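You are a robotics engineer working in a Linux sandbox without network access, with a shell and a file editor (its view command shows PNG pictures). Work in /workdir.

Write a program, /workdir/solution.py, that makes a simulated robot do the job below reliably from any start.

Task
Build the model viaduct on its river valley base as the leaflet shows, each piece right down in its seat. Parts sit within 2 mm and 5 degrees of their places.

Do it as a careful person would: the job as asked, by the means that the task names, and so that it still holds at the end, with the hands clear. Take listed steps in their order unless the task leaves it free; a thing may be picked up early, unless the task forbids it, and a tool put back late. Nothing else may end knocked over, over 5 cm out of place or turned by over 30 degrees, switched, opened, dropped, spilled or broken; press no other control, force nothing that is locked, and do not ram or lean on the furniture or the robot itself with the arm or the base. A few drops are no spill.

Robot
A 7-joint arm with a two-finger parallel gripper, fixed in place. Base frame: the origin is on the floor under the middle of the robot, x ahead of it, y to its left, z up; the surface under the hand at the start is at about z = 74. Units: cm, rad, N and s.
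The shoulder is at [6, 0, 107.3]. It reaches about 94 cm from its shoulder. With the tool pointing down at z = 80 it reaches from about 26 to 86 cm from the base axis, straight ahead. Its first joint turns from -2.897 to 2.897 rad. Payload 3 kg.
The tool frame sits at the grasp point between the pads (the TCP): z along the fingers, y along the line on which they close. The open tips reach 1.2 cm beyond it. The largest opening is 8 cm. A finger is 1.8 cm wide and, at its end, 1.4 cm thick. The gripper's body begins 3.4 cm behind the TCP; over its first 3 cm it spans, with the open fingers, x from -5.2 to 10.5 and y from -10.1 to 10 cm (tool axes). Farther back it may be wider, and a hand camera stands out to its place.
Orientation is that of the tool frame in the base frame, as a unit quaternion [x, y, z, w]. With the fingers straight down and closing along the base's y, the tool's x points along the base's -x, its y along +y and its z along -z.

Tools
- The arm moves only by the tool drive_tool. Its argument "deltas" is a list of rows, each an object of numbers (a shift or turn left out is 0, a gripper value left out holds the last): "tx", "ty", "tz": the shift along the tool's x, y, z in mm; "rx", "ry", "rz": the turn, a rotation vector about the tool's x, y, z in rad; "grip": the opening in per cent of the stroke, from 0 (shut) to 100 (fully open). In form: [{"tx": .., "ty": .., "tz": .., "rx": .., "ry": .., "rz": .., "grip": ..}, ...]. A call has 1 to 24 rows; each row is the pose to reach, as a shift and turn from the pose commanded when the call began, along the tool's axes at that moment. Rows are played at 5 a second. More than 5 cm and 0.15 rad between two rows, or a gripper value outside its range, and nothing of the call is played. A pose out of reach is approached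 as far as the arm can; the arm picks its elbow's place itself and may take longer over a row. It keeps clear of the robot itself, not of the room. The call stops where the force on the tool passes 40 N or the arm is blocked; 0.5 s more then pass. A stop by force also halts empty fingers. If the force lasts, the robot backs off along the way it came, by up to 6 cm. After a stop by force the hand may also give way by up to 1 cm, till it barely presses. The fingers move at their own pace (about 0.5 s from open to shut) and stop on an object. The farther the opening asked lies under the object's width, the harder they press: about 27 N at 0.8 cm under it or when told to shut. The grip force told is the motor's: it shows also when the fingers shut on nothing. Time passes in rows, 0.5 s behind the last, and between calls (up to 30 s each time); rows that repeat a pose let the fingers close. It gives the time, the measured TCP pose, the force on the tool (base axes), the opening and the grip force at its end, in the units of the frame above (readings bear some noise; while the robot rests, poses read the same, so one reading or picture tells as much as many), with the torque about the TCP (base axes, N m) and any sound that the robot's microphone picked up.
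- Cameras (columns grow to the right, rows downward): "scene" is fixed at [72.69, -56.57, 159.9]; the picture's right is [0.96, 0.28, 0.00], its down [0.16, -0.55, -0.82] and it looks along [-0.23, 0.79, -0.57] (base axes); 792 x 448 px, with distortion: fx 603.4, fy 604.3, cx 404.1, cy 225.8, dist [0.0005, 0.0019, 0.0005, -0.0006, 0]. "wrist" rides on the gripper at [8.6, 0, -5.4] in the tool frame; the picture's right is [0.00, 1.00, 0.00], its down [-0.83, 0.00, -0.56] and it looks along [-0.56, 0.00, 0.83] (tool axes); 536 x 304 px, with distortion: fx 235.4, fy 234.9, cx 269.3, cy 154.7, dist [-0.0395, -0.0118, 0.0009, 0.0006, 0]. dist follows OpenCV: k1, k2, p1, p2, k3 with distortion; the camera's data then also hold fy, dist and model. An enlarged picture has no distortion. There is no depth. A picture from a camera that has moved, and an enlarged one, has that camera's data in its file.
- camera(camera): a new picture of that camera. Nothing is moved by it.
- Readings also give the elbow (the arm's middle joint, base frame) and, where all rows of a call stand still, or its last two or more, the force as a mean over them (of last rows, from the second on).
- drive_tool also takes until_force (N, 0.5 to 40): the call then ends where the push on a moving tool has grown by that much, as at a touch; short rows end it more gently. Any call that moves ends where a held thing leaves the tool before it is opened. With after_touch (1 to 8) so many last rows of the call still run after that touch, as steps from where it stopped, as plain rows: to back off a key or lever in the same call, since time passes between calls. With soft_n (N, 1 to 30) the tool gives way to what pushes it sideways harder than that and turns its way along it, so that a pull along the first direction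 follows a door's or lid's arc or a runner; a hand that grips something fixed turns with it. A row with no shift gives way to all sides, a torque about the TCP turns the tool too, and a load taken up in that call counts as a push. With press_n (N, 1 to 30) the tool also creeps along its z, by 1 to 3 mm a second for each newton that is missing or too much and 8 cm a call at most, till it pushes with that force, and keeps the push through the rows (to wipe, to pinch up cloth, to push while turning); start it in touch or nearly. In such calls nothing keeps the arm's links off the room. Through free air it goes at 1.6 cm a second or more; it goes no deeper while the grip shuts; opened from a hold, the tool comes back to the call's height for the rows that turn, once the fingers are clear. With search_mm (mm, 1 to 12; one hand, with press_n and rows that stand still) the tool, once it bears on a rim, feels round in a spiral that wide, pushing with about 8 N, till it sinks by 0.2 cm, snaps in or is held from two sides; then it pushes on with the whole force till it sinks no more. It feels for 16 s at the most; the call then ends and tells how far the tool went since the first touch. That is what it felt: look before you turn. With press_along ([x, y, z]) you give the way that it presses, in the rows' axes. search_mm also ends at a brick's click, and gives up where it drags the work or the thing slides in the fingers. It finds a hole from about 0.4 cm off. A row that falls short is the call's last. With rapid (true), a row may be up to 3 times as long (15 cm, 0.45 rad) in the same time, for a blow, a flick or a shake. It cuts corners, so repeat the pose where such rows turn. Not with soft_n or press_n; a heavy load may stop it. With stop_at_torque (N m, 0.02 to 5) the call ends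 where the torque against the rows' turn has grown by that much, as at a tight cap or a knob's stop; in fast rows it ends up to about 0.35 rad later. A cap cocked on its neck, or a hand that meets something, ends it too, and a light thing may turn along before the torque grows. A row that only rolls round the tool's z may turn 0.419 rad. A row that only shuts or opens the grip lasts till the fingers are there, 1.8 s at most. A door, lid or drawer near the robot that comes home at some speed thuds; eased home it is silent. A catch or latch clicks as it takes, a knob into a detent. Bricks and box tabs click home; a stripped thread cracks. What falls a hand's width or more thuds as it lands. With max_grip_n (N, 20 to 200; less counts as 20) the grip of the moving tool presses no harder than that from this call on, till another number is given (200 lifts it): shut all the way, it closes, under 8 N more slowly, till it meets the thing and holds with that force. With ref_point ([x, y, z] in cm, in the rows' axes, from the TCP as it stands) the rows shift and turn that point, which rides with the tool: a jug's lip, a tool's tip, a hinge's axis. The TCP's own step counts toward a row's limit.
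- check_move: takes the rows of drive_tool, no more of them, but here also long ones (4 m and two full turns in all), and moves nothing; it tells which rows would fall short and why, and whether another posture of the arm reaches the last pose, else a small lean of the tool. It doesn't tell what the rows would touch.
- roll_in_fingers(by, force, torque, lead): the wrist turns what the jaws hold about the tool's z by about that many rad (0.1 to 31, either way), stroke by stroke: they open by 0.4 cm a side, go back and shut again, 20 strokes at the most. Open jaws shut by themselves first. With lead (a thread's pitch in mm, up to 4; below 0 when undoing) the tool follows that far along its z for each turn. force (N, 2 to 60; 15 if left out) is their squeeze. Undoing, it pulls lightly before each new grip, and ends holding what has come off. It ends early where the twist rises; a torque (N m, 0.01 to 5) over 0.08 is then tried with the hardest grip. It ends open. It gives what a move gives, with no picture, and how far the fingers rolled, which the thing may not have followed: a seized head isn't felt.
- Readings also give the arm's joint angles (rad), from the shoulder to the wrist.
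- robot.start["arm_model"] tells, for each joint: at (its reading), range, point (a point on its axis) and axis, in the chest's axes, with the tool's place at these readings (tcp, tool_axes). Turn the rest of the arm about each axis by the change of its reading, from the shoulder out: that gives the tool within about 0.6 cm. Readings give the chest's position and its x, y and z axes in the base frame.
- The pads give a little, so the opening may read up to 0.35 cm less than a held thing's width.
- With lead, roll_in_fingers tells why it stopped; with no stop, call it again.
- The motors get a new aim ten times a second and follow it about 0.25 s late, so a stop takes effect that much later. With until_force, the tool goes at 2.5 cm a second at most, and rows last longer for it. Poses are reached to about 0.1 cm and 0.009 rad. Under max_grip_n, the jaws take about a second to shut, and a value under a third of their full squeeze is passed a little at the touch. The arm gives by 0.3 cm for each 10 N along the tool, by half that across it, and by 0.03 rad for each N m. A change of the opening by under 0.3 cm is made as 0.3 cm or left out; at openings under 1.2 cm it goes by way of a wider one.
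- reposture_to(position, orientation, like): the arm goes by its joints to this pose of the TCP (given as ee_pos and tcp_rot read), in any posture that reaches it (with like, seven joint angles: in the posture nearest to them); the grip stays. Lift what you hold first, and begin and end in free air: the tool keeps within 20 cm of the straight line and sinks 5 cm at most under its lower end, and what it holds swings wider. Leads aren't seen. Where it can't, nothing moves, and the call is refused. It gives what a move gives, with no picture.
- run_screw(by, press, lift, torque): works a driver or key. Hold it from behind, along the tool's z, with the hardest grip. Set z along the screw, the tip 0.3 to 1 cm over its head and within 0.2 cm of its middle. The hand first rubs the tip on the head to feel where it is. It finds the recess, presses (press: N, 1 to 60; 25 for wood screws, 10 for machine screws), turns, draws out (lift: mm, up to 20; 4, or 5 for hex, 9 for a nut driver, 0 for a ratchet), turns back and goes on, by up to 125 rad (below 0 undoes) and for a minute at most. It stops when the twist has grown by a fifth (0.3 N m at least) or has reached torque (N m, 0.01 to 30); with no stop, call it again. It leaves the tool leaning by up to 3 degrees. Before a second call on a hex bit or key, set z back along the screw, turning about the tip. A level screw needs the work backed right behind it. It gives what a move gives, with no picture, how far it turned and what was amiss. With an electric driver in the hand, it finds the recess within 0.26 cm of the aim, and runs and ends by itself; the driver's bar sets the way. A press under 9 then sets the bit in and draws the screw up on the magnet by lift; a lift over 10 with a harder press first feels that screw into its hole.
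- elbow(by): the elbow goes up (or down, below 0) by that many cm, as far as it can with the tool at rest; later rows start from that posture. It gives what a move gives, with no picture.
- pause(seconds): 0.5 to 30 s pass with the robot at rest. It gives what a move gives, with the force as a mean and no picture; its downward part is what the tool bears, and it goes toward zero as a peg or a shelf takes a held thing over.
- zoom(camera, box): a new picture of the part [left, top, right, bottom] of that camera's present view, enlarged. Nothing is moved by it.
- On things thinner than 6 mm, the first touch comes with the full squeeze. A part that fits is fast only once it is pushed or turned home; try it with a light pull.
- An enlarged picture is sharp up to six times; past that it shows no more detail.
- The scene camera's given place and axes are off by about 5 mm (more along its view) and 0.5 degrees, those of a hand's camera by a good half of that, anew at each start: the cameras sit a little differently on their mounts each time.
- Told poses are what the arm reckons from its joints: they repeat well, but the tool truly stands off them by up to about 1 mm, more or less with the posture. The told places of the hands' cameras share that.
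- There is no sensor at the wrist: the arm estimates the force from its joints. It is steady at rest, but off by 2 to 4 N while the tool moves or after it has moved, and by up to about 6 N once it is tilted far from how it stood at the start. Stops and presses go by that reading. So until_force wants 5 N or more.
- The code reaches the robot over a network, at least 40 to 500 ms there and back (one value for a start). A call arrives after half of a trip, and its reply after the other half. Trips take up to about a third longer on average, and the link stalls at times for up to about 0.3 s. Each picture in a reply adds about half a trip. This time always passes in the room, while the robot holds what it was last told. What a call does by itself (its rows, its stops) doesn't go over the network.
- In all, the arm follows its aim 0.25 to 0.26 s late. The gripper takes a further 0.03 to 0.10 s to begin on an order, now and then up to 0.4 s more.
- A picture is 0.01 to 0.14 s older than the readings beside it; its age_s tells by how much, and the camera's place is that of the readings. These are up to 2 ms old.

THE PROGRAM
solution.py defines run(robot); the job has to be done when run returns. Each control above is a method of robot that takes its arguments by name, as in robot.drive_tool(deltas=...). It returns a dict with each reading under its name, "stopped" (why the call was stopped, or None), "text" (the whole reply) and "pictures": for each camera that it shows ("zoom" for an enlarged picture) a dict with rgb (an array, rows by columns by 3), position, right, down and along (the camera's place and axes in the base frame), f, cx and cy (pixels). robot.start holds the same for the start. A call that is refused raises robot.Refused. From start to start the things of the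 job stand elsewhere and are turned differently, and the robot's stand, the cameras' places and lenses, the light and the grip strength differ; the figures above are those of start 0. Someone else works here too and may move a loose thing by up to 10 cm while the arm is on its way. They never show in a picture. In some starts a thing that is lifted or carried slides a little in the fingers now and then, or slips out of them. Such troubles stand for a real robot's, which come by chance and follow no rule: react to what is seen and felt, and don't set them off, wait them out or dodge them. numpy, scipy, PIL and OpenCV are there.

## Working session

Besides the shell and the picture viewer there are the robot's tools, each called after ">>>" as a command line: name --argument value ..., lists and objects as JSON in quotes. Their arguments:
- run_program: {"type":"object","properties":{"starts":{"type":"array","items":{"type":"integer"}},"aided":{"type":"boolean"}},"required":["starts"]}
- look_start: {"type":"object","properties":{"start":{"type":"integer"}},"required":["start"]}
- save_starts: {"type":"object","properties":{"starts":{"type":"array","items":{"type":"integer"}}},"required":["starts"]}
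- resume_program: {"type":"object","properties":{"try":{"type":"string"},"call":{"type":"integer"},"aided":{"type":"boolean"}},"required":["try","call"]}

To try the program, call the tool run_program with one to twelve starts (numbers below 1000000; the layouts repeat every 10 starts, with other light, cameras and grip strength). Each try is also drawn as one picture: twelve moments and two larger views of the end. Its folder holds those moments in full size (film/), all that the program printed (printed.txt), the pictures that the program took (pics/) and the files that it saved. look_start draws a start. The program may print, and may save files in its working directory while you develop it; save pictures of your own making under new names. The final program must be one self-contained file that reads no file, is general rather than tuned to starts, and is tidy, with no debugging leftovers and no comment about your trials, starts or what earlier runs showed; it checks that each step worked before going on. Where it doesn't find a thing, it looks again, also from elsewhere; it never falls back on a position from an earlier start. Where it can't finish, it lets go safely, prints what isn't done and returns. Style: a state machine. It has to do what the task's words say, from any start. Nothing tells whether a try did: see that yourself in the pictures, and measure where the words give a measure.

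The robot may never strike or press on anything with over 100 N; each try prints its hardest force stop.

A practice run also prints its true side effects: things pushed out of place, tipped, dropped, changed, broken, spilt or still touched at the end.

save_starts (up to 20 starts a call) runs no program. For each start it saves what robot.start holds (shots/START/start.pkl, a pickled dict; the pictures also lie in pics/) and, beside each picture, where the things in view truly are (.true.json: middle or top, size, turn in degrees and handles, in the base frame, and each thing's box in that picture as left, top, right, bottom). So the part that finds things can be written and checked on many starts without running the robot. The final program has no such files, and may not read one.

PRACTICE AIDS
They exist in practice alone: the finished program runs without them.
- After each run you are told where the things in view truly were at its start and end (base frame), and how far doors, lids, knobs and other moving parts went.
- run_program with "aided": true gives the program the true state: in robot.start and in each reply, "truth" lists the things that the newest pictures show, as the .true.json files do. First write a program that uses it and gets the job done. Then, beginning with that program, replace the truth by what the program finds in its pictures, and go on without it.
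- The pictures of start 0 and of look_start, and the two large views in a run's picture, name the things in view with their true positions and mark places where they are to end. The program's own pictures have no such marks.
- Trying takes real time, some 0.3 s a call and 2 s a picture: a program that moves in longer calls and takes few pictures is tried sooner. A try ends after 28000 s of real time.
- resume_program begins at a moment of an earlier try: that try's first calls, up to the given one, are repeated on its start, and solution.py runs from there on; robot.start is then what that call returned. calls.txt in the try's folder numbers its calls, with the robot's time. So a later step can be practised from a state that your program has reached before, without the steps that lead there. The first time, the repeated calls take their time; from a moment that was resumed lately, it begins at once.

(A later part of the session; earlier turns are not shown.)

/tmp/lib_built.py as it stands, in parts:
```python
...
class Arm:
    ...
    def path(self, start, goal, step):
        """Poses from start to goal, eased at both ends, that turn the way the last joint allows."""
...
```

View /tmp/w.png

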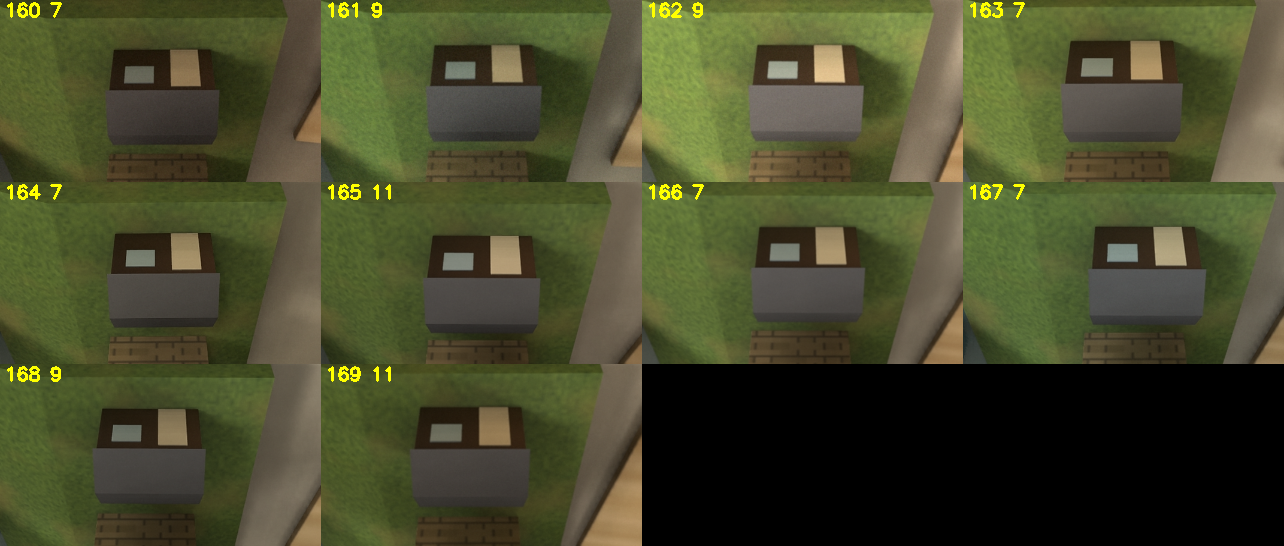

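View /workdir/runs/062_start164/film.png

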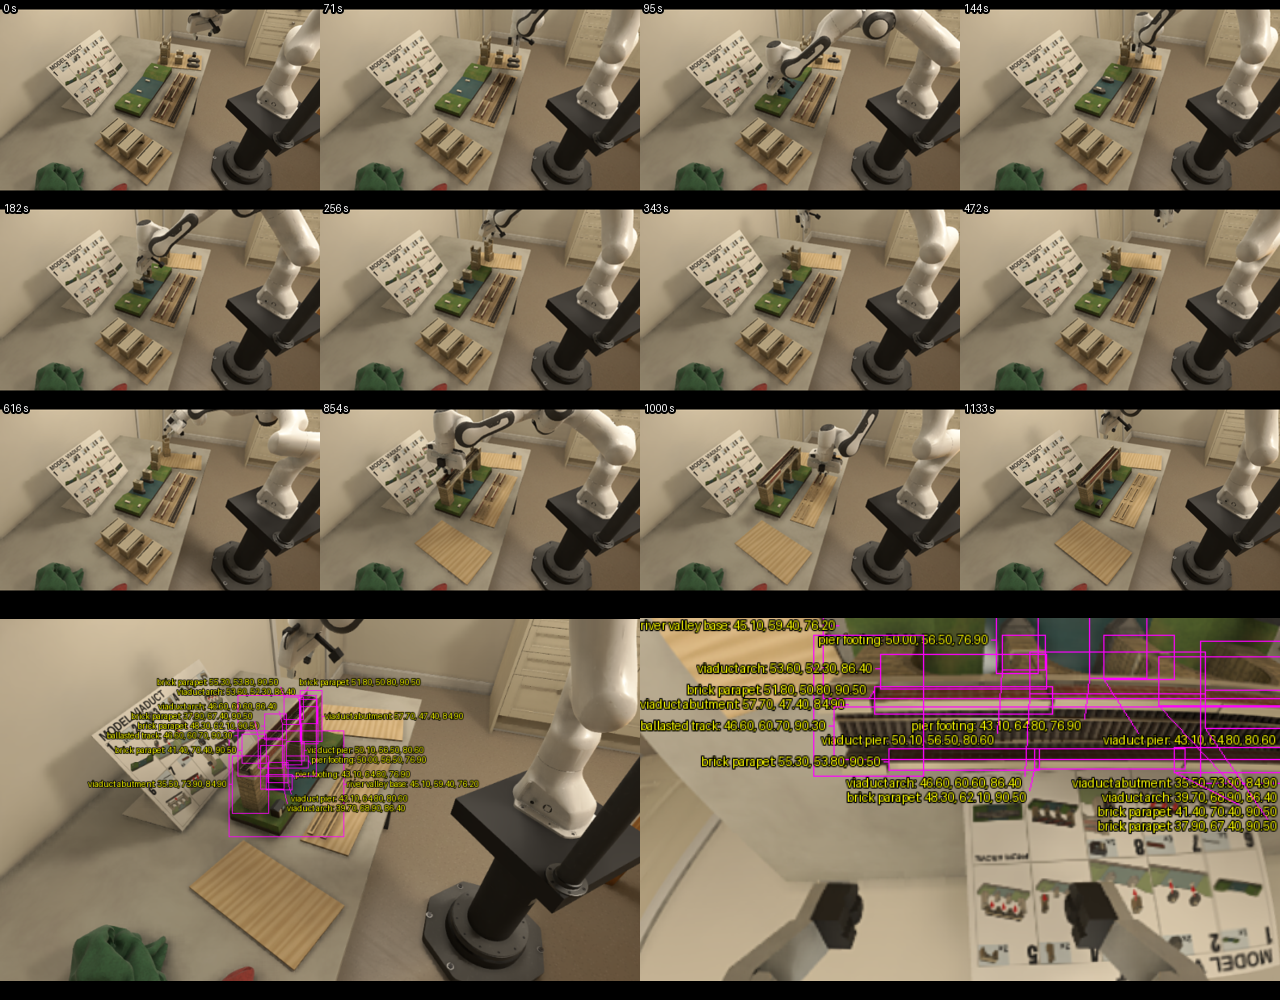

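```bash
cd /workdir && python3 - <<'E'
import cv2,glob,numpy as np,os
ims=[]
for d in sorted(glob.glob('/workdir/runs/062_start*')):
    fs=sorted(glob.glob(d+'/pics/*_wrist.png'),key=lambda f:int(os.path.basename(f).split('_')[0]))
    im=cv2.imread(d+'/film.png')
    fs=sorted(glob.glob(d+'/pics/*_zoom.png'),key=lambda f:int(os.path.basename(f).split('_')[0]))
    row=[]
    for f in fs[::-1]:
        a=cv2.imread(f).astype(float)
        if ((a[...,1]>a[...,2]*0.98)&(a[...,1]>a[...,0]*1.5)).mean()>0.35: break
        row.append(f)
    print(d[-3:],len(row),[os.path.basename(f)[:3] for f in row[::-1]])
E
sed -n 1,5p runs/062_start164/calls.txt; awk '$0 ~ /drive/ {n++} {print}' runs/062_start164/calls.txt | sed -n 130,260p | cut -c1-150
```

```text
160 6 ['400', '401', '403', '404', '406', '407']
161 8 ['400', '401', '403', '404', '406', '407', '409', '410']
162 8 ['430', '431', '433', '434', '436', '437', '439', '440']
163 6 ['407', '408', '410', '411', '413', '414']
164 6 ['553', '554', '556', '557', '559', '560']
165 10 ['407', '408', '410', '411', '413', '414', '416', '417', '419', '420']
166 6 ['427', '428', '431', '432', '434', '435']
167 6 ['442', '443', '445', '446', '448', '449']
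168 8 ['408', '409', '411', '412', '414', '415', '417', '418']
169 10 ['483', '484', '487', '488', '490', '491', '493', '494', '496', '497']
1 0.3 s zoom
2 4.0 s drive_tool
3 5.4 s drive_tool
4 10.1 s drive_tool
5 10.5 s zoom
130 285.2 s drive_tool
131 285.6 s zoom
132 321.8 s drive_tool
133 325.5 s drive_tool
134 326.0 s zoom
135 329.0 s drive_tool
136 330.4 s drive_tool
137 332.5 s drive_tool
138 334.0 s drive_tool
139 337.0 s drive_tool
140 337.5 s zoom
141 342.7 s drive_tool
142 343.2 s zoom
143 348.0 s drive_tool
144 348.5 s zoom
145 355.0 s drive_tool
146 358.7 s drive_tool
147 359.1 s zoom
148 362.1 s drive_tool
149 363.4 s drive_tool
150 365.6 s drive_tool
151 367.1 s drive_tool
152 370.2 s drive_tool
153 370.6 s zoom
154 375.9 s drive_tool
155 376.3 s zoom
156 381.2 s drive_tool
157 381.6 s zoom
158 388.2 s drive_tool
159 392.0 s drive_tool
160 392.4 s zoom
161 395.4 s drive_tool
162 396.7 s drive_tool
163 398.9 s drive_tool
164 400.5 s drive_tool
165 403.5 s drive_tool
166 403.9 s zoom
167 409.2 s drive_tool
168 409.6 s zoom
169 414.5 s drive_tool
170 414.9 s zoom
171 421.7 s drive_tool
172 425.2 s drive_tool
173 425.6 s zoom
174 428.6 s drive_tool
175 429.8 s drive_tool
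176 431.9 s drive_tool
177 433.5 s drive_tool
178 436.5 s drive_tool
179 436.9 s zoom
180 442.2 s drive_tool
181 442.6 s zoom
182 447.5 s drive_tool
183 447.9 s zoom
184 454.6 s drive_tool
185 458.4 s drive_tool
186 458.9 s zoom
187 462.0 s drive_tool
188 463.1 s drive_tool
189 465.9 s drive_tool
190 467.5 s drive_tool
191 471.9 s drive_tool
192 472.3 s zoom
193 477.3 s drive_tool
194 477.7 s zoom
195 480.9 s drive_tool
196 481.4 s zoom
197 486.1 s drive_tool
198 486.6 s zoom
199 492.0 s drive_tool
200 492.5 s zoom
201 496.1 s drive_tool
202 496.5 s zoom
203 527.9 s drive_tool
204 529.2 s drive_tool
205 533.9 s drive_tool
206 534.4 s zoom
207 539.6 s drive_tool
208 540.1 s zoom
209 545.0 s drive_tool
210 545.4 s zoom
211 552.2 s drive_tool
212 556.0 s drive_tool
213 556.4 s zoom
214 560.5 s drive_tool
215 562.0 s drive_tool
216 562.5 s zoom
217 564.4 s drive_tool
218 567.8 s drive_tool
219 568.2 s zoom
220 570.8 s drive_tool
221 572.4 s drive_tool
222 574.6 s drive_tool
223 576.1 s drive_tool
224 578.3 s drive_tool
225 578.8 s zoom
226 579.4 s zoom
227 585.0 s drive_tool
228 585.5 s zoom
229 589.3 s drive_tool
230 590.9 s drive_tool
231 591.3 s zoom
232 593.1 s drive_tool
233 599.1 s drive_tool
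234 603.8 s drive_tool
235 604.3 s zoom
236 606.9 s drive_tool
237 608.5 s drive_tool
238 610.7 s drive_tool
239 612.2 s drive_tool
240 615.4 s drive_tool
241 615.8 s zoom
242 616.5 s zoom
243 619.5 s drive_tool
244 620.0 s zoom
245 624.2 s drive_tool
246 625.7 s drive_tool
247 626.1 s zoom
248 628.0 s drive_tool
249 633.9 s drive_tool
250 634.4 s zoom
251 635.0 s zoom
252 636.8 s drive_tool
253 637.2 s zoom
254 637.9 s zoom
255 642.5 s drive_tool
256 644.1 s drive_tool
257 646.3 s drive_tool
258 646.7 s zoom
259 647.4 s zoom
260 652.5 s drive_tool
```

```bash
cd /workdir && ls runs/062_start164/pics | grep png | sed -n 55,100p | tr '\n' ' '; cat dev/devhook.py | head -120
```

```text
144_zoom.png 147_zoom.png 154_zoom.png 156_zoom.png 159_zoom.png 163_zoom.png 169_zoom.png 172_zoom.png 174_zoom.png 177_zoom.png 184_zoom.png 186_zoom.png 189_zoom.png 192_zoom.png 199_zoom.png 201_zoom.png 203_zoom.png 207_zoom.png 213_zoom.png 215_zoom.png 217_zoom.png 221_zoom.png 228_zoom.png 230_zoom.png 232_zoom.png 234_zoom.png 236_zoom.png 238_zoom.png 243_zoom.png 245_zoom.png 247_zoom.png 251_zoom.png 254_zoom.png 257_zoom.png 263_zoom.png 264_zoom.png 266_zoom.png 270_zoom.png 274_zoom.png 280_zoom.png 281_zoom.png 284_zoom.png 287_zoom.png 290_zoom.png 291_zoom.png 293_zoom.png """dev-only logging: log.txt, overlays in dbg/, pickled views, state snapshots for resume"""
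import os, time, json, pickle, types, traceback, io, zlib
import numpy as np, cv2
import tools
class Stop(Exception): pass
def f(a,n=2): return '['+' '.join('%.*f'%(n,x) for x in np.ravel(a))+']'
def wrap(G):
    L=types.SimpleNamespace(**G); G['print']=lambda *a:None if str(a[0]).startswith('After') else print(*a)
    def run(robot):
        cfg=json.load(open('/workdir/dev/cfg.json'))
        os.makedirs('dbg',exist_ok=True); os.makedirs('snap',exist_ok=True)
        fh=open('log.txt','w'); t0=time.time(); S=types.SimpleNamespace(calls=0,n=0,clock=0,state='',depth=0,notes=[])
        def log(*a): print(*a,file=fh,flush=True)
        statics={}
        for k in [v for v in G.values() if isinstance(v,L.Kind)]+list(L.TRAYS):
            statics['k'+k.name]=k; statics['s'+k.name]=k.shape
            for i,g in enumerate(k.grips): statics['g%s%d'%(k.name,i)]=g
        statics['top']=L.TOP; statics['finger']=L.FINGER; statics['palm']=L.PALM
        for k,v in G.items():
            if isinstance(v,type) and v.__module__==L.Kind.__module__: statics['c'+k]=v
        class Proxy:
            Refused=robot.Refused; start=robot.start
            def __getattr__(s,name):
                fn=getattr(robot,name)
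                def call(**kw):
                    S.calls+=1; r=fn(**kw); S.clock=r.get('clock',S.clock)
                    if name!='zoom' and 'ee_pos' in r:
                        opt={k:v for k,v in kw.items() if k!='deltas'}
                        T=L.pose(r['ee_pos'],L.Rotation.from_quat(r['tcp_rot']).as_matrix())
                        log('   #%d %s n=%d %s -> %s yaw%.1f lean%.1f F%s gap%.2f/%.0f'%(S.calls,name[:5],len(kw.get('deltas',())),opt or '',f(r['ee_pos']),np.degrees(L.yaw_of(T)),np.degrees(np.arccos(min(1,-T[2,2]))),f(r['contact_force'],1),r['finger_gap'],r['gripper_force']),'J'+f(r['joint angles'],1) if cfg.get('joints') else '',('STOP '+str(r['stopped'])) if r['stopped'] else '', ('SOUND '+str(r['sound'])) if r.get('sound') else '')
                        if r['stopped'] or cfg.get('text'): log('      TEXT',r['text'][:260].replace('\n',' | '))
                    return r
                return call
        proxy=Proxy(); statics['robot']=proxy
        names={id(v):k[1:] for k,v in statics.items() if k[0]=='s'}
        ids={id(v):k for k,v in statics.items()}
        class P(pickle.Pickler):
            def persistent_id(s,o): return ids.get(id(o))
        class U(pickle.Unpickler):
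            def persistent_load(s,k): return statics[k]
        def dump(o,path):
            b=io.BytesIO(); P(b).dump(o); open(path,'wb').write(zlib.compress(b.getvalue(),1))
        def slim(v): return dict(rgb=v.rgb.astype(np.uint8),f=v.f,centre=v.centre,pose=v.pose,screens=[('finger' if b.shape is L.FINGER else 'palm' if b.shape is L.PALM else 'link',b.pose) for b in v.screens])
        loc0,search0,cal0=G['locate'],G['search'],G['calibrate']
        def locate(views,group,scene,frame,sigma,*a,**k):
            if S.depth: return loc0(views,group,scene,frame,sigma,*a,**k)
            before=group[0].pose.copy(); t=time.time()
            rec=dict(views=[slim(v) for v in views],scene=[(names[id(b.shape)],b.pose.copy(),b in group) for b in list(scene)+[g for g in group if g not in scene]],frame=frame,sigma=sigma) if cfg.get('record') else None
            q=loc0(views,group,scene,frame,sigma,*a,**k); S.n+=1
            tw=L.pose_twist(L.inverse(frame)@group[0].pose@L.inverse(before)@frame)
            name=names[id(group[0].shape)]+('' if hasattr(group[0],'kind') else '(cam)')
            log('   L%03d %s q=%.2f d=%s r=%s (%.1fs)'%(S.n,name,q,f(tw[:3]),f(np.degrees(tw[3:]),1),time.time()-t))
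            if rec: rec['q']=q; open('dbg/%03d.pkl'%S.n,'wb').write(zlib.compress(pickle.dumps(rec),1))
            if cfg.get('overlay') or q<0.6:
                sc=[b for b in scene if b not in group]+list(group)
                tools.grid([tools.overlay(L,v,sc,1,group,'L%d %s %s %.2f'%(S.n,S.state,name,q)) for v in views],min(2,len(views)),'dbg/%03d.jpg'%S.n)
            return q
        def search(views,kind,scene,spots,*a,**k):
            S.depth+=1; t=time.time()
            try: r=search0(views,kind,scene,spots,*a,**k)
            finally: S.depth-=1
            if 'tilt' in k:
                S.n+=1; log('   S%03d'%S.n)
                open('dbg/%03d_search.pkl'%S.n,'wb').write(zlib.compress(pickle.dumps(dict(views=[slim(v) for v in views],scene=[(b.kind.name,b.pose.copy(),b in r) for b in list(scene)+r],ground=S.ground,kind=kind.name)),1))
                tools.grid([tools.overlay(L,v,list(scene)+r,1,r,'S%d %s'%(S.n,kind.name)) for v in views],2,'dbg/%03d_search.jpg'%S.n)
            log('   search %s spots=%d views=%d (%.1fs):'%(kind.name,0,len(views),time.time()-t),' '.join(f(p.pose[:3,3])+'%.1f'%np.degrees(L.yaw_of(p.pose))+('' if p.pose[2,2]>.99 else 'TILT%.0f'%np.degrees(np.arccos(np.clip(p.pose[2,2],-1,1)))) for p in r))
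            return r
        def calibrate(views,bodies,known):
            t=time.time(); S.n+=1
            if cfg.get('record'): open('dbg/%03d_cal.pkl'%S.n,'wb').write(zlib.compress(pickle.dumps(dict(views=[slim(v) for v in views],scene=[(b.kind.name,b.pose.copy(),True) for b in bodies],known=known)),1))
            c=cal0(views,bodies,known); rise=0; tw=L.pose_twist(known@c)
            log('   calibrate %s %s rise %.3f (%.1fs)'%(f(tw[:3],3),f(tw[3:],4),rise,time.time()-t))
            if cfg.get('overlay'): tools.grid([tools.overlay(L,v,bodies,1) for v in views],3,'dbg/%03d_cal.jpg'%S.n)
            return c
        G.update(locate=locate,search=search,calibrate=calibrate)
        pf0=L.Bench.places_to_fall
        def pf(self,kind,middle,radius):
            S.ground=(middle,radius); return pf0(self,kind,middle,radius)
        L.Bench.places_to_fall=pf
        B=L.Builder; sb0=B.setback; fo0=L.Arm.follow
        def follow(self,poses,*a,**k):
            r=fo0(self,poses,*a,**k); log('      miss',f(self.tool[:3,3]-poses[-1][:3,3]),f(L.turn_vector(self.tool[:3,:3]@poses[-1][:3,:3].T)*1000,0)) if len(poses) else 0; return r
        L.Arm.follow=follow
        def setback(self,reason,*a,**k):
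            log('!! SETBACK',reason); S.notes.append('%d:%s'%(len(self.bench.built),reason)); return sb0(self,reason,*a,**k)
        B.setback=setback
        try:
            if cfg.get('resume'):
                b=B.__new__(B); d,name=U(io.BytesIO(zlib.decompress(open(cfg['resume'],'rb').read()))).load(); b.__dict__.update(d)
                [b.__dict__.setdefault(k,v) for k,v in dict(last_seen={},surveyed=True,door_known=False,fresh_starts=L.Counter()).items()]; b.arm.__dict__.setdefault('wound_up',False); b.bench.__dict__.setdefault('pulled',False); b.bench.__dict__.setdefault('no_room',[]); b.job and b.job.__dict__.setdefault('tow',[]); [p.__dict__.setdefault(k,v) for p in b.bench.things for k,v in dict(stopovers=0,tries=0,failed_grips=L.Counter()).items()]; b.job and [b.job.__dict__.setdefault(k,v) for k,v in dict(tries=0,gripped=b.job.held,origin=b.job.part.pose).items()]
                state=getattr(b,cfg.get('resume_state') or name); S.calls=int(os.path.basename(cfg['resume']).split('_')[0])
            elif cfg.get('fresh'):
                Proxy.start=pickle.load(open(cfg['fresh'],'rb')); b=B(proxy); b.arm.note(robot.start); b.arm.aim=b.arm.tool; state=b.find_base
                for fr in b.cameras.frames.values(): fr.rgb=None
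            else:
                b=B(proxy); state=b.first_state() if hasattr(b,'first_state') else b.find_base
                for fr in b.cameras.frames.values(): fr.rgb=None
            while state:
                S.state=state.__name__; j=b.job
                log('%s  [built %d, clock %.0f, real %.0f, call %d]'%(S.state.upper(),len(b.bench.built),S.clock,time.time()-t0,S.calls),
                    '%s step %s at %s lean %.0f open %s'%(j.part.kind.name,j.step,f(j.part.pose[:3,3]),np.degrees(np.arccos(-j.grip.tool[2,2])),f([j.taking,j.leaving],1)) if j and S.state=='approach' else '')
                if S.state in cfg.get('snap',['select','align']): dump((b.__dict__,S.state),'snap/%04d_%s.pkl'%(S.calls,S.state))
                if S.state=='select' and len(b.bench.built)>=cfg.get('stop_built',99): break
                if len(S.notes)>cfg.get('max_setbacks',99): break
                if cfg.get('stop_stuck') and S.notes and 'can be taken' in S.notes[-1]: break
                if S.state=='select' and any(p.lie or p.up[2]<.9997 for p in b.bench.loose): log('   LOOSE',' '.join('%s%s lie%d up%.0f'%(p.kind.name[:7],f(p.middle,1),p.lie,np.degrees(np.arccos(min(1,p.up[2])))) for p in b.bench.loose if p.lie or p.up[2]<.9997))
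                if 'hook' in cfg:
                    import importlib; state=importlib.import_module(cfg['hook']).before(L,b,state,S,log,cfg) or state
                state=b.advance(state) if hasattr(b,'advance') else state()
            print('built %d calls %d clock %.0f real %.0f'%(len(b.bench.built),S.calls,S.clock,time.time()-t0),'; '.join(S.notes)[:600])
        except Exception:
            log(traceback.format_exc()); print(traceback.format_exc()[-900:])
        finally:
            G.update(locate=loc0,search=search0,calibrate=cal0); B.setback=sb0; L.Arm.follow=fo0; L.Bench.places_to_fall=pf0; fh.close()
    return run
```

```bash
cd /workdir && cat dev/kit.py
```

```text
# ---------------------------------------------------------------- the kit

SIDES, HALF_TURN = (-1, 1), flat_pose(0, 0, 0, np.pi)
RIVER, BANK, SPRINGING, DECK = 1.42, 3.62, 9.1, 15.7
AXIS, SPAN, RIVER_SIZE = 2.0, 10.8, (17.04, 14.85)
TABLE, TRAY, HOLDER = 74.0, 0.6, 0.65


def base_solids():
    solids = [(block(0, 0, 43.95, 14.85, 0, 1.36), "soil"), (block(0, 0, *RIVER_SIZE, 1.36, 1.44), "water"),
              (peg(-17.5, -4.98, 2.16, 1.18, 3.63, 0.67, 0.15), "pale")]
    for side in SIDES:
        bank = [(side * x, z) for x, z in ((8.52, 1.36), (8.52, 1.44), (13.5, 3.63), (21.9, 3.63), (21.9, 1.36))]
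        solids += [(extrude(bank, 1, -7.4, 7.4), "grass"),
                   (peg(side * SPAN / 2, AXIS, 1.35, 2.96, 1.44, 0.78, 0.15), "pale"),
                   (peg(side * 17.5, AXIS, 1.35, 2.96, 3.63, 0.78, 0.15), "pale")]
    return solids


def footing_solids():
    cutwaters = [(0, side * 4.3, z) for side in SIDES for z in (0, 1.6)]
    return [(np.vstack([block(0, 0, 3.2, 5.6, 0, 2.2), cutwaters]), "granite"),
            (peg(0, 0, 1.35, 2.96, 2.2, 0.78, 0.15), "pale")]


def pier_solids():
    ribs = [(peg(side * 0.65, 0, 0.57, 2.36, 5.49, 0.6, 0.14), "pale") for side in SIDES]
    return [(block(0, 0, 2.5, 5.0, 0, 5.14), "stone"), (block(0, 0, 2.79, 5.28, 5.14, 5.49), "pale")] + ribs


def abutment_solids():
    """The ledge that carries an arch points along -x."""
    solids = [(block(-0.63, 0, 4.65, 5.0, 0, 5.49), "stone"), (block(0, 0, 3.39, 5.0, 5.49, 11.12), "stone"),
              (block(0, 0, 3.39, 5.79, 11.12, 12.09), "pale"), (peg(0, 0, 1.1, 1.18, 12.09, 0.6, 0.14), "pale"),
              (peg(-2.33, 0, 0.57, 2.36, 5.49, 0.6, 0.14), "pale")]
    for side in SIDES:
        solids += [(block(0.05, side * 2.43, 3.3, 0.75, 12.09, 14.33), "stone"),
                   (block(0.05, side * 2.43, 3.39, 0.83, 14.33, 14.59), "pale")]
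    return solids


def arch_solids():
    curve = [(4.17 * np.cos(angle), 0.8 + 4.17 * np.sin(angle)) for angle in np.linspace(0, np.pi, 11)]
    solids = [(extrude([a, b, (b[0], 5.65), (a[0], 5.65)], 1, -2.5, 2.5), "stone") for a, b in zip(curve, curve[1:])]
    for side in SIDES:
        solids += [(block(side * 4.765, 0, 1.19, 5.0, 0, 5.65), "stone"),
                   (block(0, side * 2.3, 9.7, 0.58, 6.5, 6.62), "slot")]
    return solids + [(block(0, 0, 10.72, 5.79, 5.65, 6.61), "pale")]


def track_solids():
    rails = [(block(0, side * 0.875, 39, 0.13, 1.24, 1.31), "rail") for side in SIDES]
    return [(block(0, 0, 39, 3.39, 0, 0.8), "ballast")] + rails


def parapet_solids():
    """The origin is at the foot of the wall, above the tongue."""
    return [(peg(0, 0, 9.6, 0.55, 0, 0.6, 0.13) * (1, 1, -1), "pale"), (block(0, 0, 10.72, 0.59, 0, 2.02), "brick"),
            (block(0, 0, 10.72, 0.61, 2.02, 2.21), "pale")]


def hut_solids():
    """The door and the window face -y."""
    return [(block(0, 0, 3.6, 2.4, 0, 2.51), "timber"),
            (extrude([(-1.3, 2.51), (1.3, 2.51), (0, 3.31)], 0, -1.9, 1.9), "slate"),
            (block(-0.8, -1.2, 1.0, 0.04, 0.01, 2.2), "door"), (block(0.8, -1.2, 1.0, 0.04, 1.1, 2.01), "glass")]


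def tray_solids(length, width, holders=()):
    return [(block(0, 0, length, width, 0, TRAY), "wood")] + [
        (block(x, y, 11.2, 1.58, TRAY, TRAY + HOLDER), "wood") for x, y in holders]


class Grip:
    """A way to hold a part: the tool's pose in the part's frame and the width between the pads.

    `lies` numbers those of the part's lies in which it can be taken and left so."""

    def __init__(self, tool, width, cost, lies=(0,)):
        self.tool, self.width, self.cost, self.lies = tool, width, cost, set(lies)


def tool_axes(camera_yaw, lean=0.0):
    """Fingers down, the camera towards a yaw; a positive lean lowers the camera."""
    return turn(UP * camera_yaw) @ np.diag([1.0, -1.0, -1.0]) @ turn((0, -lean, 0))


def from_above(width, camera_yaws, tips, leans, shifts=(0,), cost=0.0):
    """Grips on an upright part, with the finger tips reaching down to a height on it. Angles in degrees."""
    grips = []
    for yaw, lean, shift in product(np.radians(camera_yaws), np.radians(leans), shifts):
        height = tips + 1.2 * np.cos(lean) + 0.9 * abs(np.sin(lean))
        tool = pose((shift * np.cos(yaw), shift * np.sin(yaw), height), tool_axes(yaw, lean))
        grips.append(Grip(tool, width, cost + abs(lean) / 0.21 + abs(shift) / 1.5))
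    return grips


# A box, in a frame on a part, whose two sides across an axis the jaws can close on.
Clasp = namedtuple("Clasp", "axis box frame", defaults=[np.eye(4)])


class Kind:
    """A kind of thing.

    grain       the size of the details by which it is searched for
    reversible  whether it looks the same turned end for end
    entry       the depth to which it goes into its seat
    grips       those by which it is put into its seat
    clasps      where else it can be taken
    noses       sides on which it is stood so that it tips onto a handier one
    lies        the ways it can be set down, upright first
    rests       those of them in which it may be found after a fall"""

    def __init__(self, name, solids, grain, reversible=True, entry=0.0, grips=(), clasps=(), noses=(), steadiness=0.25):
        self.name, self.shape, self.grain, self.reversible = name, Shape(solids), grain, reversible
        self.entry, self.grips, self.clasps = entry, grips, clasps
        self.turn_grain = 1.2 * grain / self.shape.radius
        self.skin = self.shape.skin(0.8)
        self.foot = self.shape.hull[self.shape.hull[:, 2] < 0.05]
        self.ends = [np.eye(4), HALF_TURN] if reversible else [np.eye(4)]
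        self.lies = self.distinct(self.shape.rests(steadiness) if grips else (), self.ends[:1])
        self.lies += map(self.shape.grounded, noses)
        self.rests = self.distinct(self.shape.rests(0.25) if grips else (), self.ends)

    def distinct(self, lies, ends):
        kept = [pose(-UP * self.shape.low[2])]
        for lie in lies:
            if all(lie[2, :3] @ (known @ end)[2, :3] < 0.98 for known, end in product(kept, ends)):
                kept.append(lie)
        return kept


class Part(Body):
    def __init__(self, kind, place):
        super().__init__(kind.shape, place)
        self.kind, self.stopovers, self.tries, self.failed_grips = kind, 0, 0, Counter()

    @property
    def lie(self):
        """The number of the nearest of its kind's lies."""
        return int(np.argmax([lie[2, :3] @ self.pose[2, :3] for lie in self.kind.lies]))

    @property
    def up(self):
        """The direction in it that would point straight up if it were not propped."""
        return self.pose[:3, :3] @ self.kind.lies[self.lie][2, :3]

    @property
    def level(self):
        return self.up[2] > 0.9997

    def turned(self, rotation):
        return pose(self.middle, rotation) @ pose(-self.middle) @ self.pose

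    def in_jaws(self, grip):
        """The pose it takes in a grip: the hand leans sideways only so far, and the jaws turn it the rest."""
        closing = self.pose[:3, :3] @ grip.tool[:3, 1]
        slope = np.arcsin(closing[2].clip(-1, 1))
        return self.pose if abs(slope) < 0.2 else self.turned(
            turn(unit(np.cross(UP, closing)) * (slope - 0.2 * np.sign(slope))))

    def overlaps(self, bodies, depth=0.2):
        """Whether it reaches into one of some bodies, or coincides with one of its own kind."""
        for body in bodies:
            if body is not self and body.kind not in TRAYS:
                distance = body.distance(apply(self.pose, self.kind.skin), 0.2)
                if np.mean(distance < -depth) > 0.02 or (body.kind is self.kind and np.mean(distance < 0.05) > 0.22):
                    return True
        return False


TOP = Shape([(block(0, 0, 400, 400, -2, 0), "table")])
BASE = Kind("base", base_solids(), 1.3, reversible=False)
FOOTING = Kind("pier footing", footing_solids(), 0.45, entry=0.8,
               grips=from_above(3.2, (90, 270), 0.4, (0, 12, -12)) + from_above(1.35, (90, 270), 2.37, (0,), cost=4),
               clasps=[Clasp(0, block(0, 0, 3.2, 5.6, 0, 2.2)), Clasp(1, block(0, 0, 1.35, 2.96, 2.2, 2.9)),
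                       Clasp(2, block(0, 0, 1.1, 2.7, 0, 2.98))]
               + [Clasp(0, block(0, 0, 3.88, 4.0, -0.3, 0.3), pose(1.1 * UP, turn((0, side * 0.6, 0))))
                  for side in SIDES],
               noses=[(0, side, 0) for side in SIDES])
PIER = Kind("pier", pier_solids(), 0.4, entry=0.8,
            grips=from_above(2.5, (90, 270), 2.7, (0, 12, -12)),
            clasps=[Clasp(axis, block(0, 0, 2.5, 5.0, 0, 5.14)) for axis in (0, 1)])
ABUTMENT = Kind("abutment", abutment_solids(), 0.5, reversible=False, entry=0.8,
                grips=from_above(5.8, (180,), 10.7, (0, 8, 16, -8, -16))
                + from_above(5.8, (0,), 10.7, (0, 16, -16), cost=1)
                + from_above(3.4, (90, 270), 10.5, (0, 12, -12), cost=2),
                clasps=[Clasp(axis, block(0, 0, 3.39, 5.0, 5.49, 11.12)) for axis in (0, 1)])
ARCH = Kind("arch", arch_solids(), 0.45, entry=0.6,
            grips=from_above(5.8, (0, 180), 5.1, (0, 10, 20, 25, 30, 35, 40, -10, -20), (0, 1.5, 3, 4.2)),
            clasps=[Clasp(1, block(0, 0, 10.72, 5.79, 5.65, 6.61))]
            + [Clasp(axis, block(side * 4.765, 0, 1.19, 5.0, 0, 6.61)) for side in SIDES for axis in (1, 2)])
TRACK = Kind("track", track_solids(), 0.7, entry=0.6,
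             grips=from_above(3.4, (0, 180), 0.22, (0,), np.linspace(-7.5, 7.5, 31)))
PARAPET = Kind("parapet", parapet_solids(), 0.3, entry=0.6, steadiness=0.04,
               grips=from_above(0.6, (0, 180), 1.5, (0, 8, 14, -8, -14)),
               clasps=[Clasp(1, block(0, 0, 10.72, 0.6, 0, 2.21)), Clasp(2, block(0, 0, 9.3, 0.6, -0.6, 2.21))])
HUT = Kind("hut", hut_solids(), 0.35, reversible=False, entry=0.7,
           grips=from_above(3.8, (270,), 1.0, (15, 20, 25, 30)),
           clasps=[Clasp(axis, block(0, 0, 3.6, 2.4, 0, 2.51)) for axis in (0, 1)])

PIECES = (FOOTING, PIER, ABUTMENT, ARCH, TRACK, PARAPET, HUT)

# A point on the hut's door and one on the plain wall beside it.
DOOR_AND_WALL = ((-0.8, -1.2, 0.6), (0.8, -1.2, 0.6))

HOLDERS = [(x, y) for x in (-14, 0, 14) for y in (1.2, 4.82)]
TRACK_TRAY = Kind("track tray", tray_solids(44, 13, HOLDERS), 1.2)
TRAYS = {
    Kind("masonry tray", tray_solids(19, 31), 1.2): (ABUTMENT, PIER, FOOTING, HUT),
    Kind("arch tray", tray_solids(17, 31), 1.2): (ARCH,),
    TRACK_TRAY: (TRACK, PARAPET),
}

# The leaflet's steps 2 to 8: each piece and its seat in the frame of the base.
LEAFLET = (
    [(FOOTING, flat_pose(side * SPAN / 2, AXIS, RIVER)) for side in SIDES]
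    + [(PIER, flat_pose(side * SPAN / 2, AXIS, BANK)) for side in SIDES]
    + [(ABUTMENT, flat_pose(17.9, AXIS, BANK)), (ABUTMENT, flat_pose(-17.9, AXIS, BANK, np.pi))]
    + [(ARCH, flat_pose(bay * SPAN, AXIS, SPRINGING)) for bay in (-1, 1, 0)]
    + [(TRACK, flat_pose(0, AXIS, DECK))]
    + [(PARAPET, flat_pose(bay * SPAN, AXIS + side * 2.3, DECK)) for side in (1, -1) for bay in (-1, 1, 0)]
    + [(HUT, flat_pose(-17.5, -4.98, BANK))]
)
```

```bash
cd /workdir && python3 - <<'E'
import cv2,numpy as np
d='runs/062_start164/pics/'
ims=[]
for n in (154,156,159,163,169,172,174,177,192,207,221,251):
    im=cv2.resize(cv2.imread(d+'%03d_zoom.png'%n),(428,243)); cv2.putText(im,str(n),(4,16),0,.6,(0,255,255),2); ims.append(im)
cv2.imwrite('/tmp/w.png',np.vstack([np.hstack(ims[i:i+3]) for i in range(0,12,3)]))
E
```

```text
(no output)
```

View /tmp/w.png

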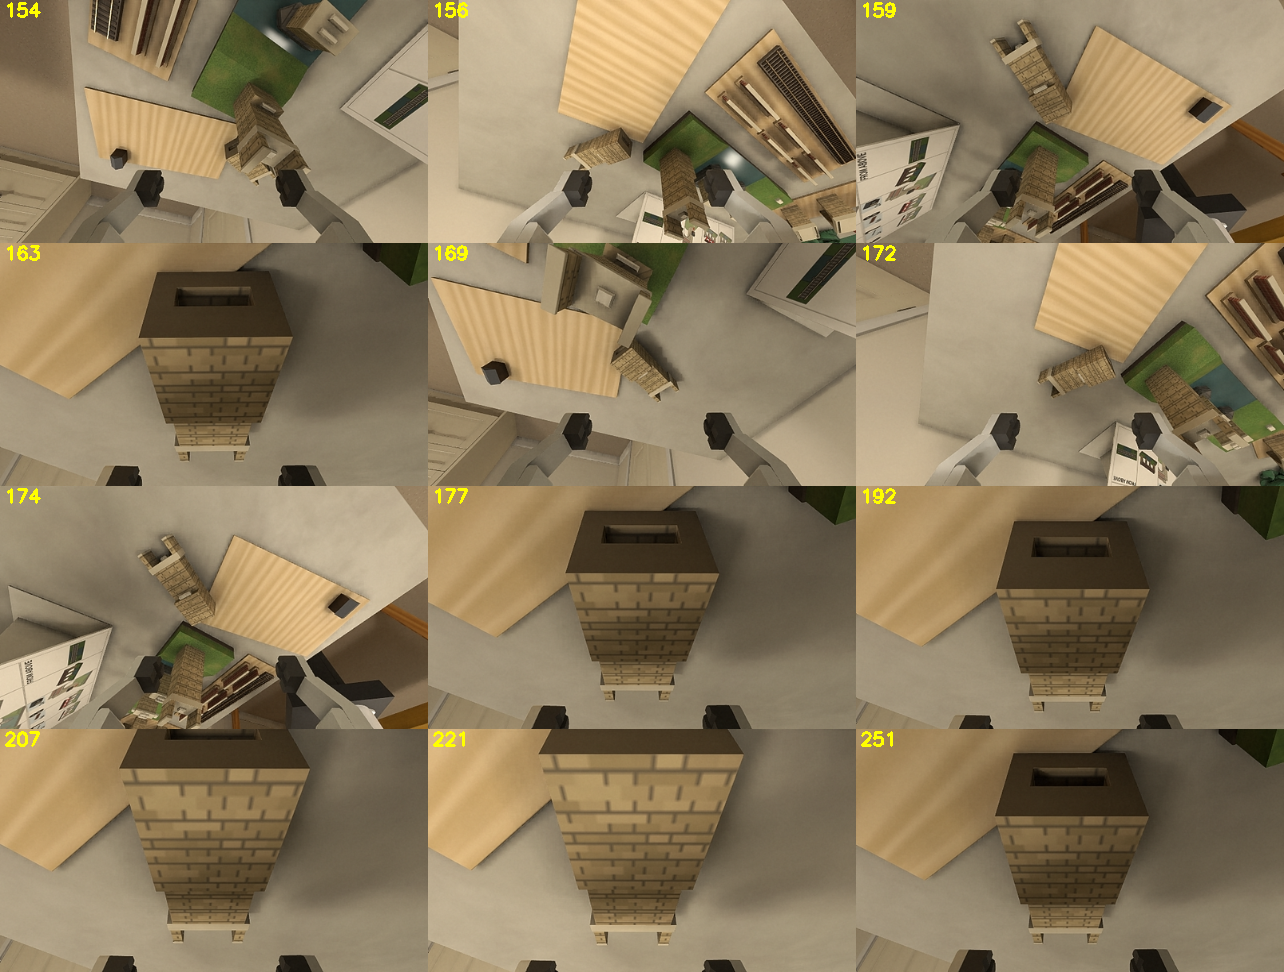

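>>> save_starts --starts '[164,167,169]'

```text
shots/164: start.pkl, pics/000_scene.true.json, pics/000_wrist.true.json
shots/167: start.pkl, pics/000_scene.true.json, pics/000_wrist.true.json
shots/169: start.pkl, pics/000_scene.true.json, pics/000_wrist.true.json
```

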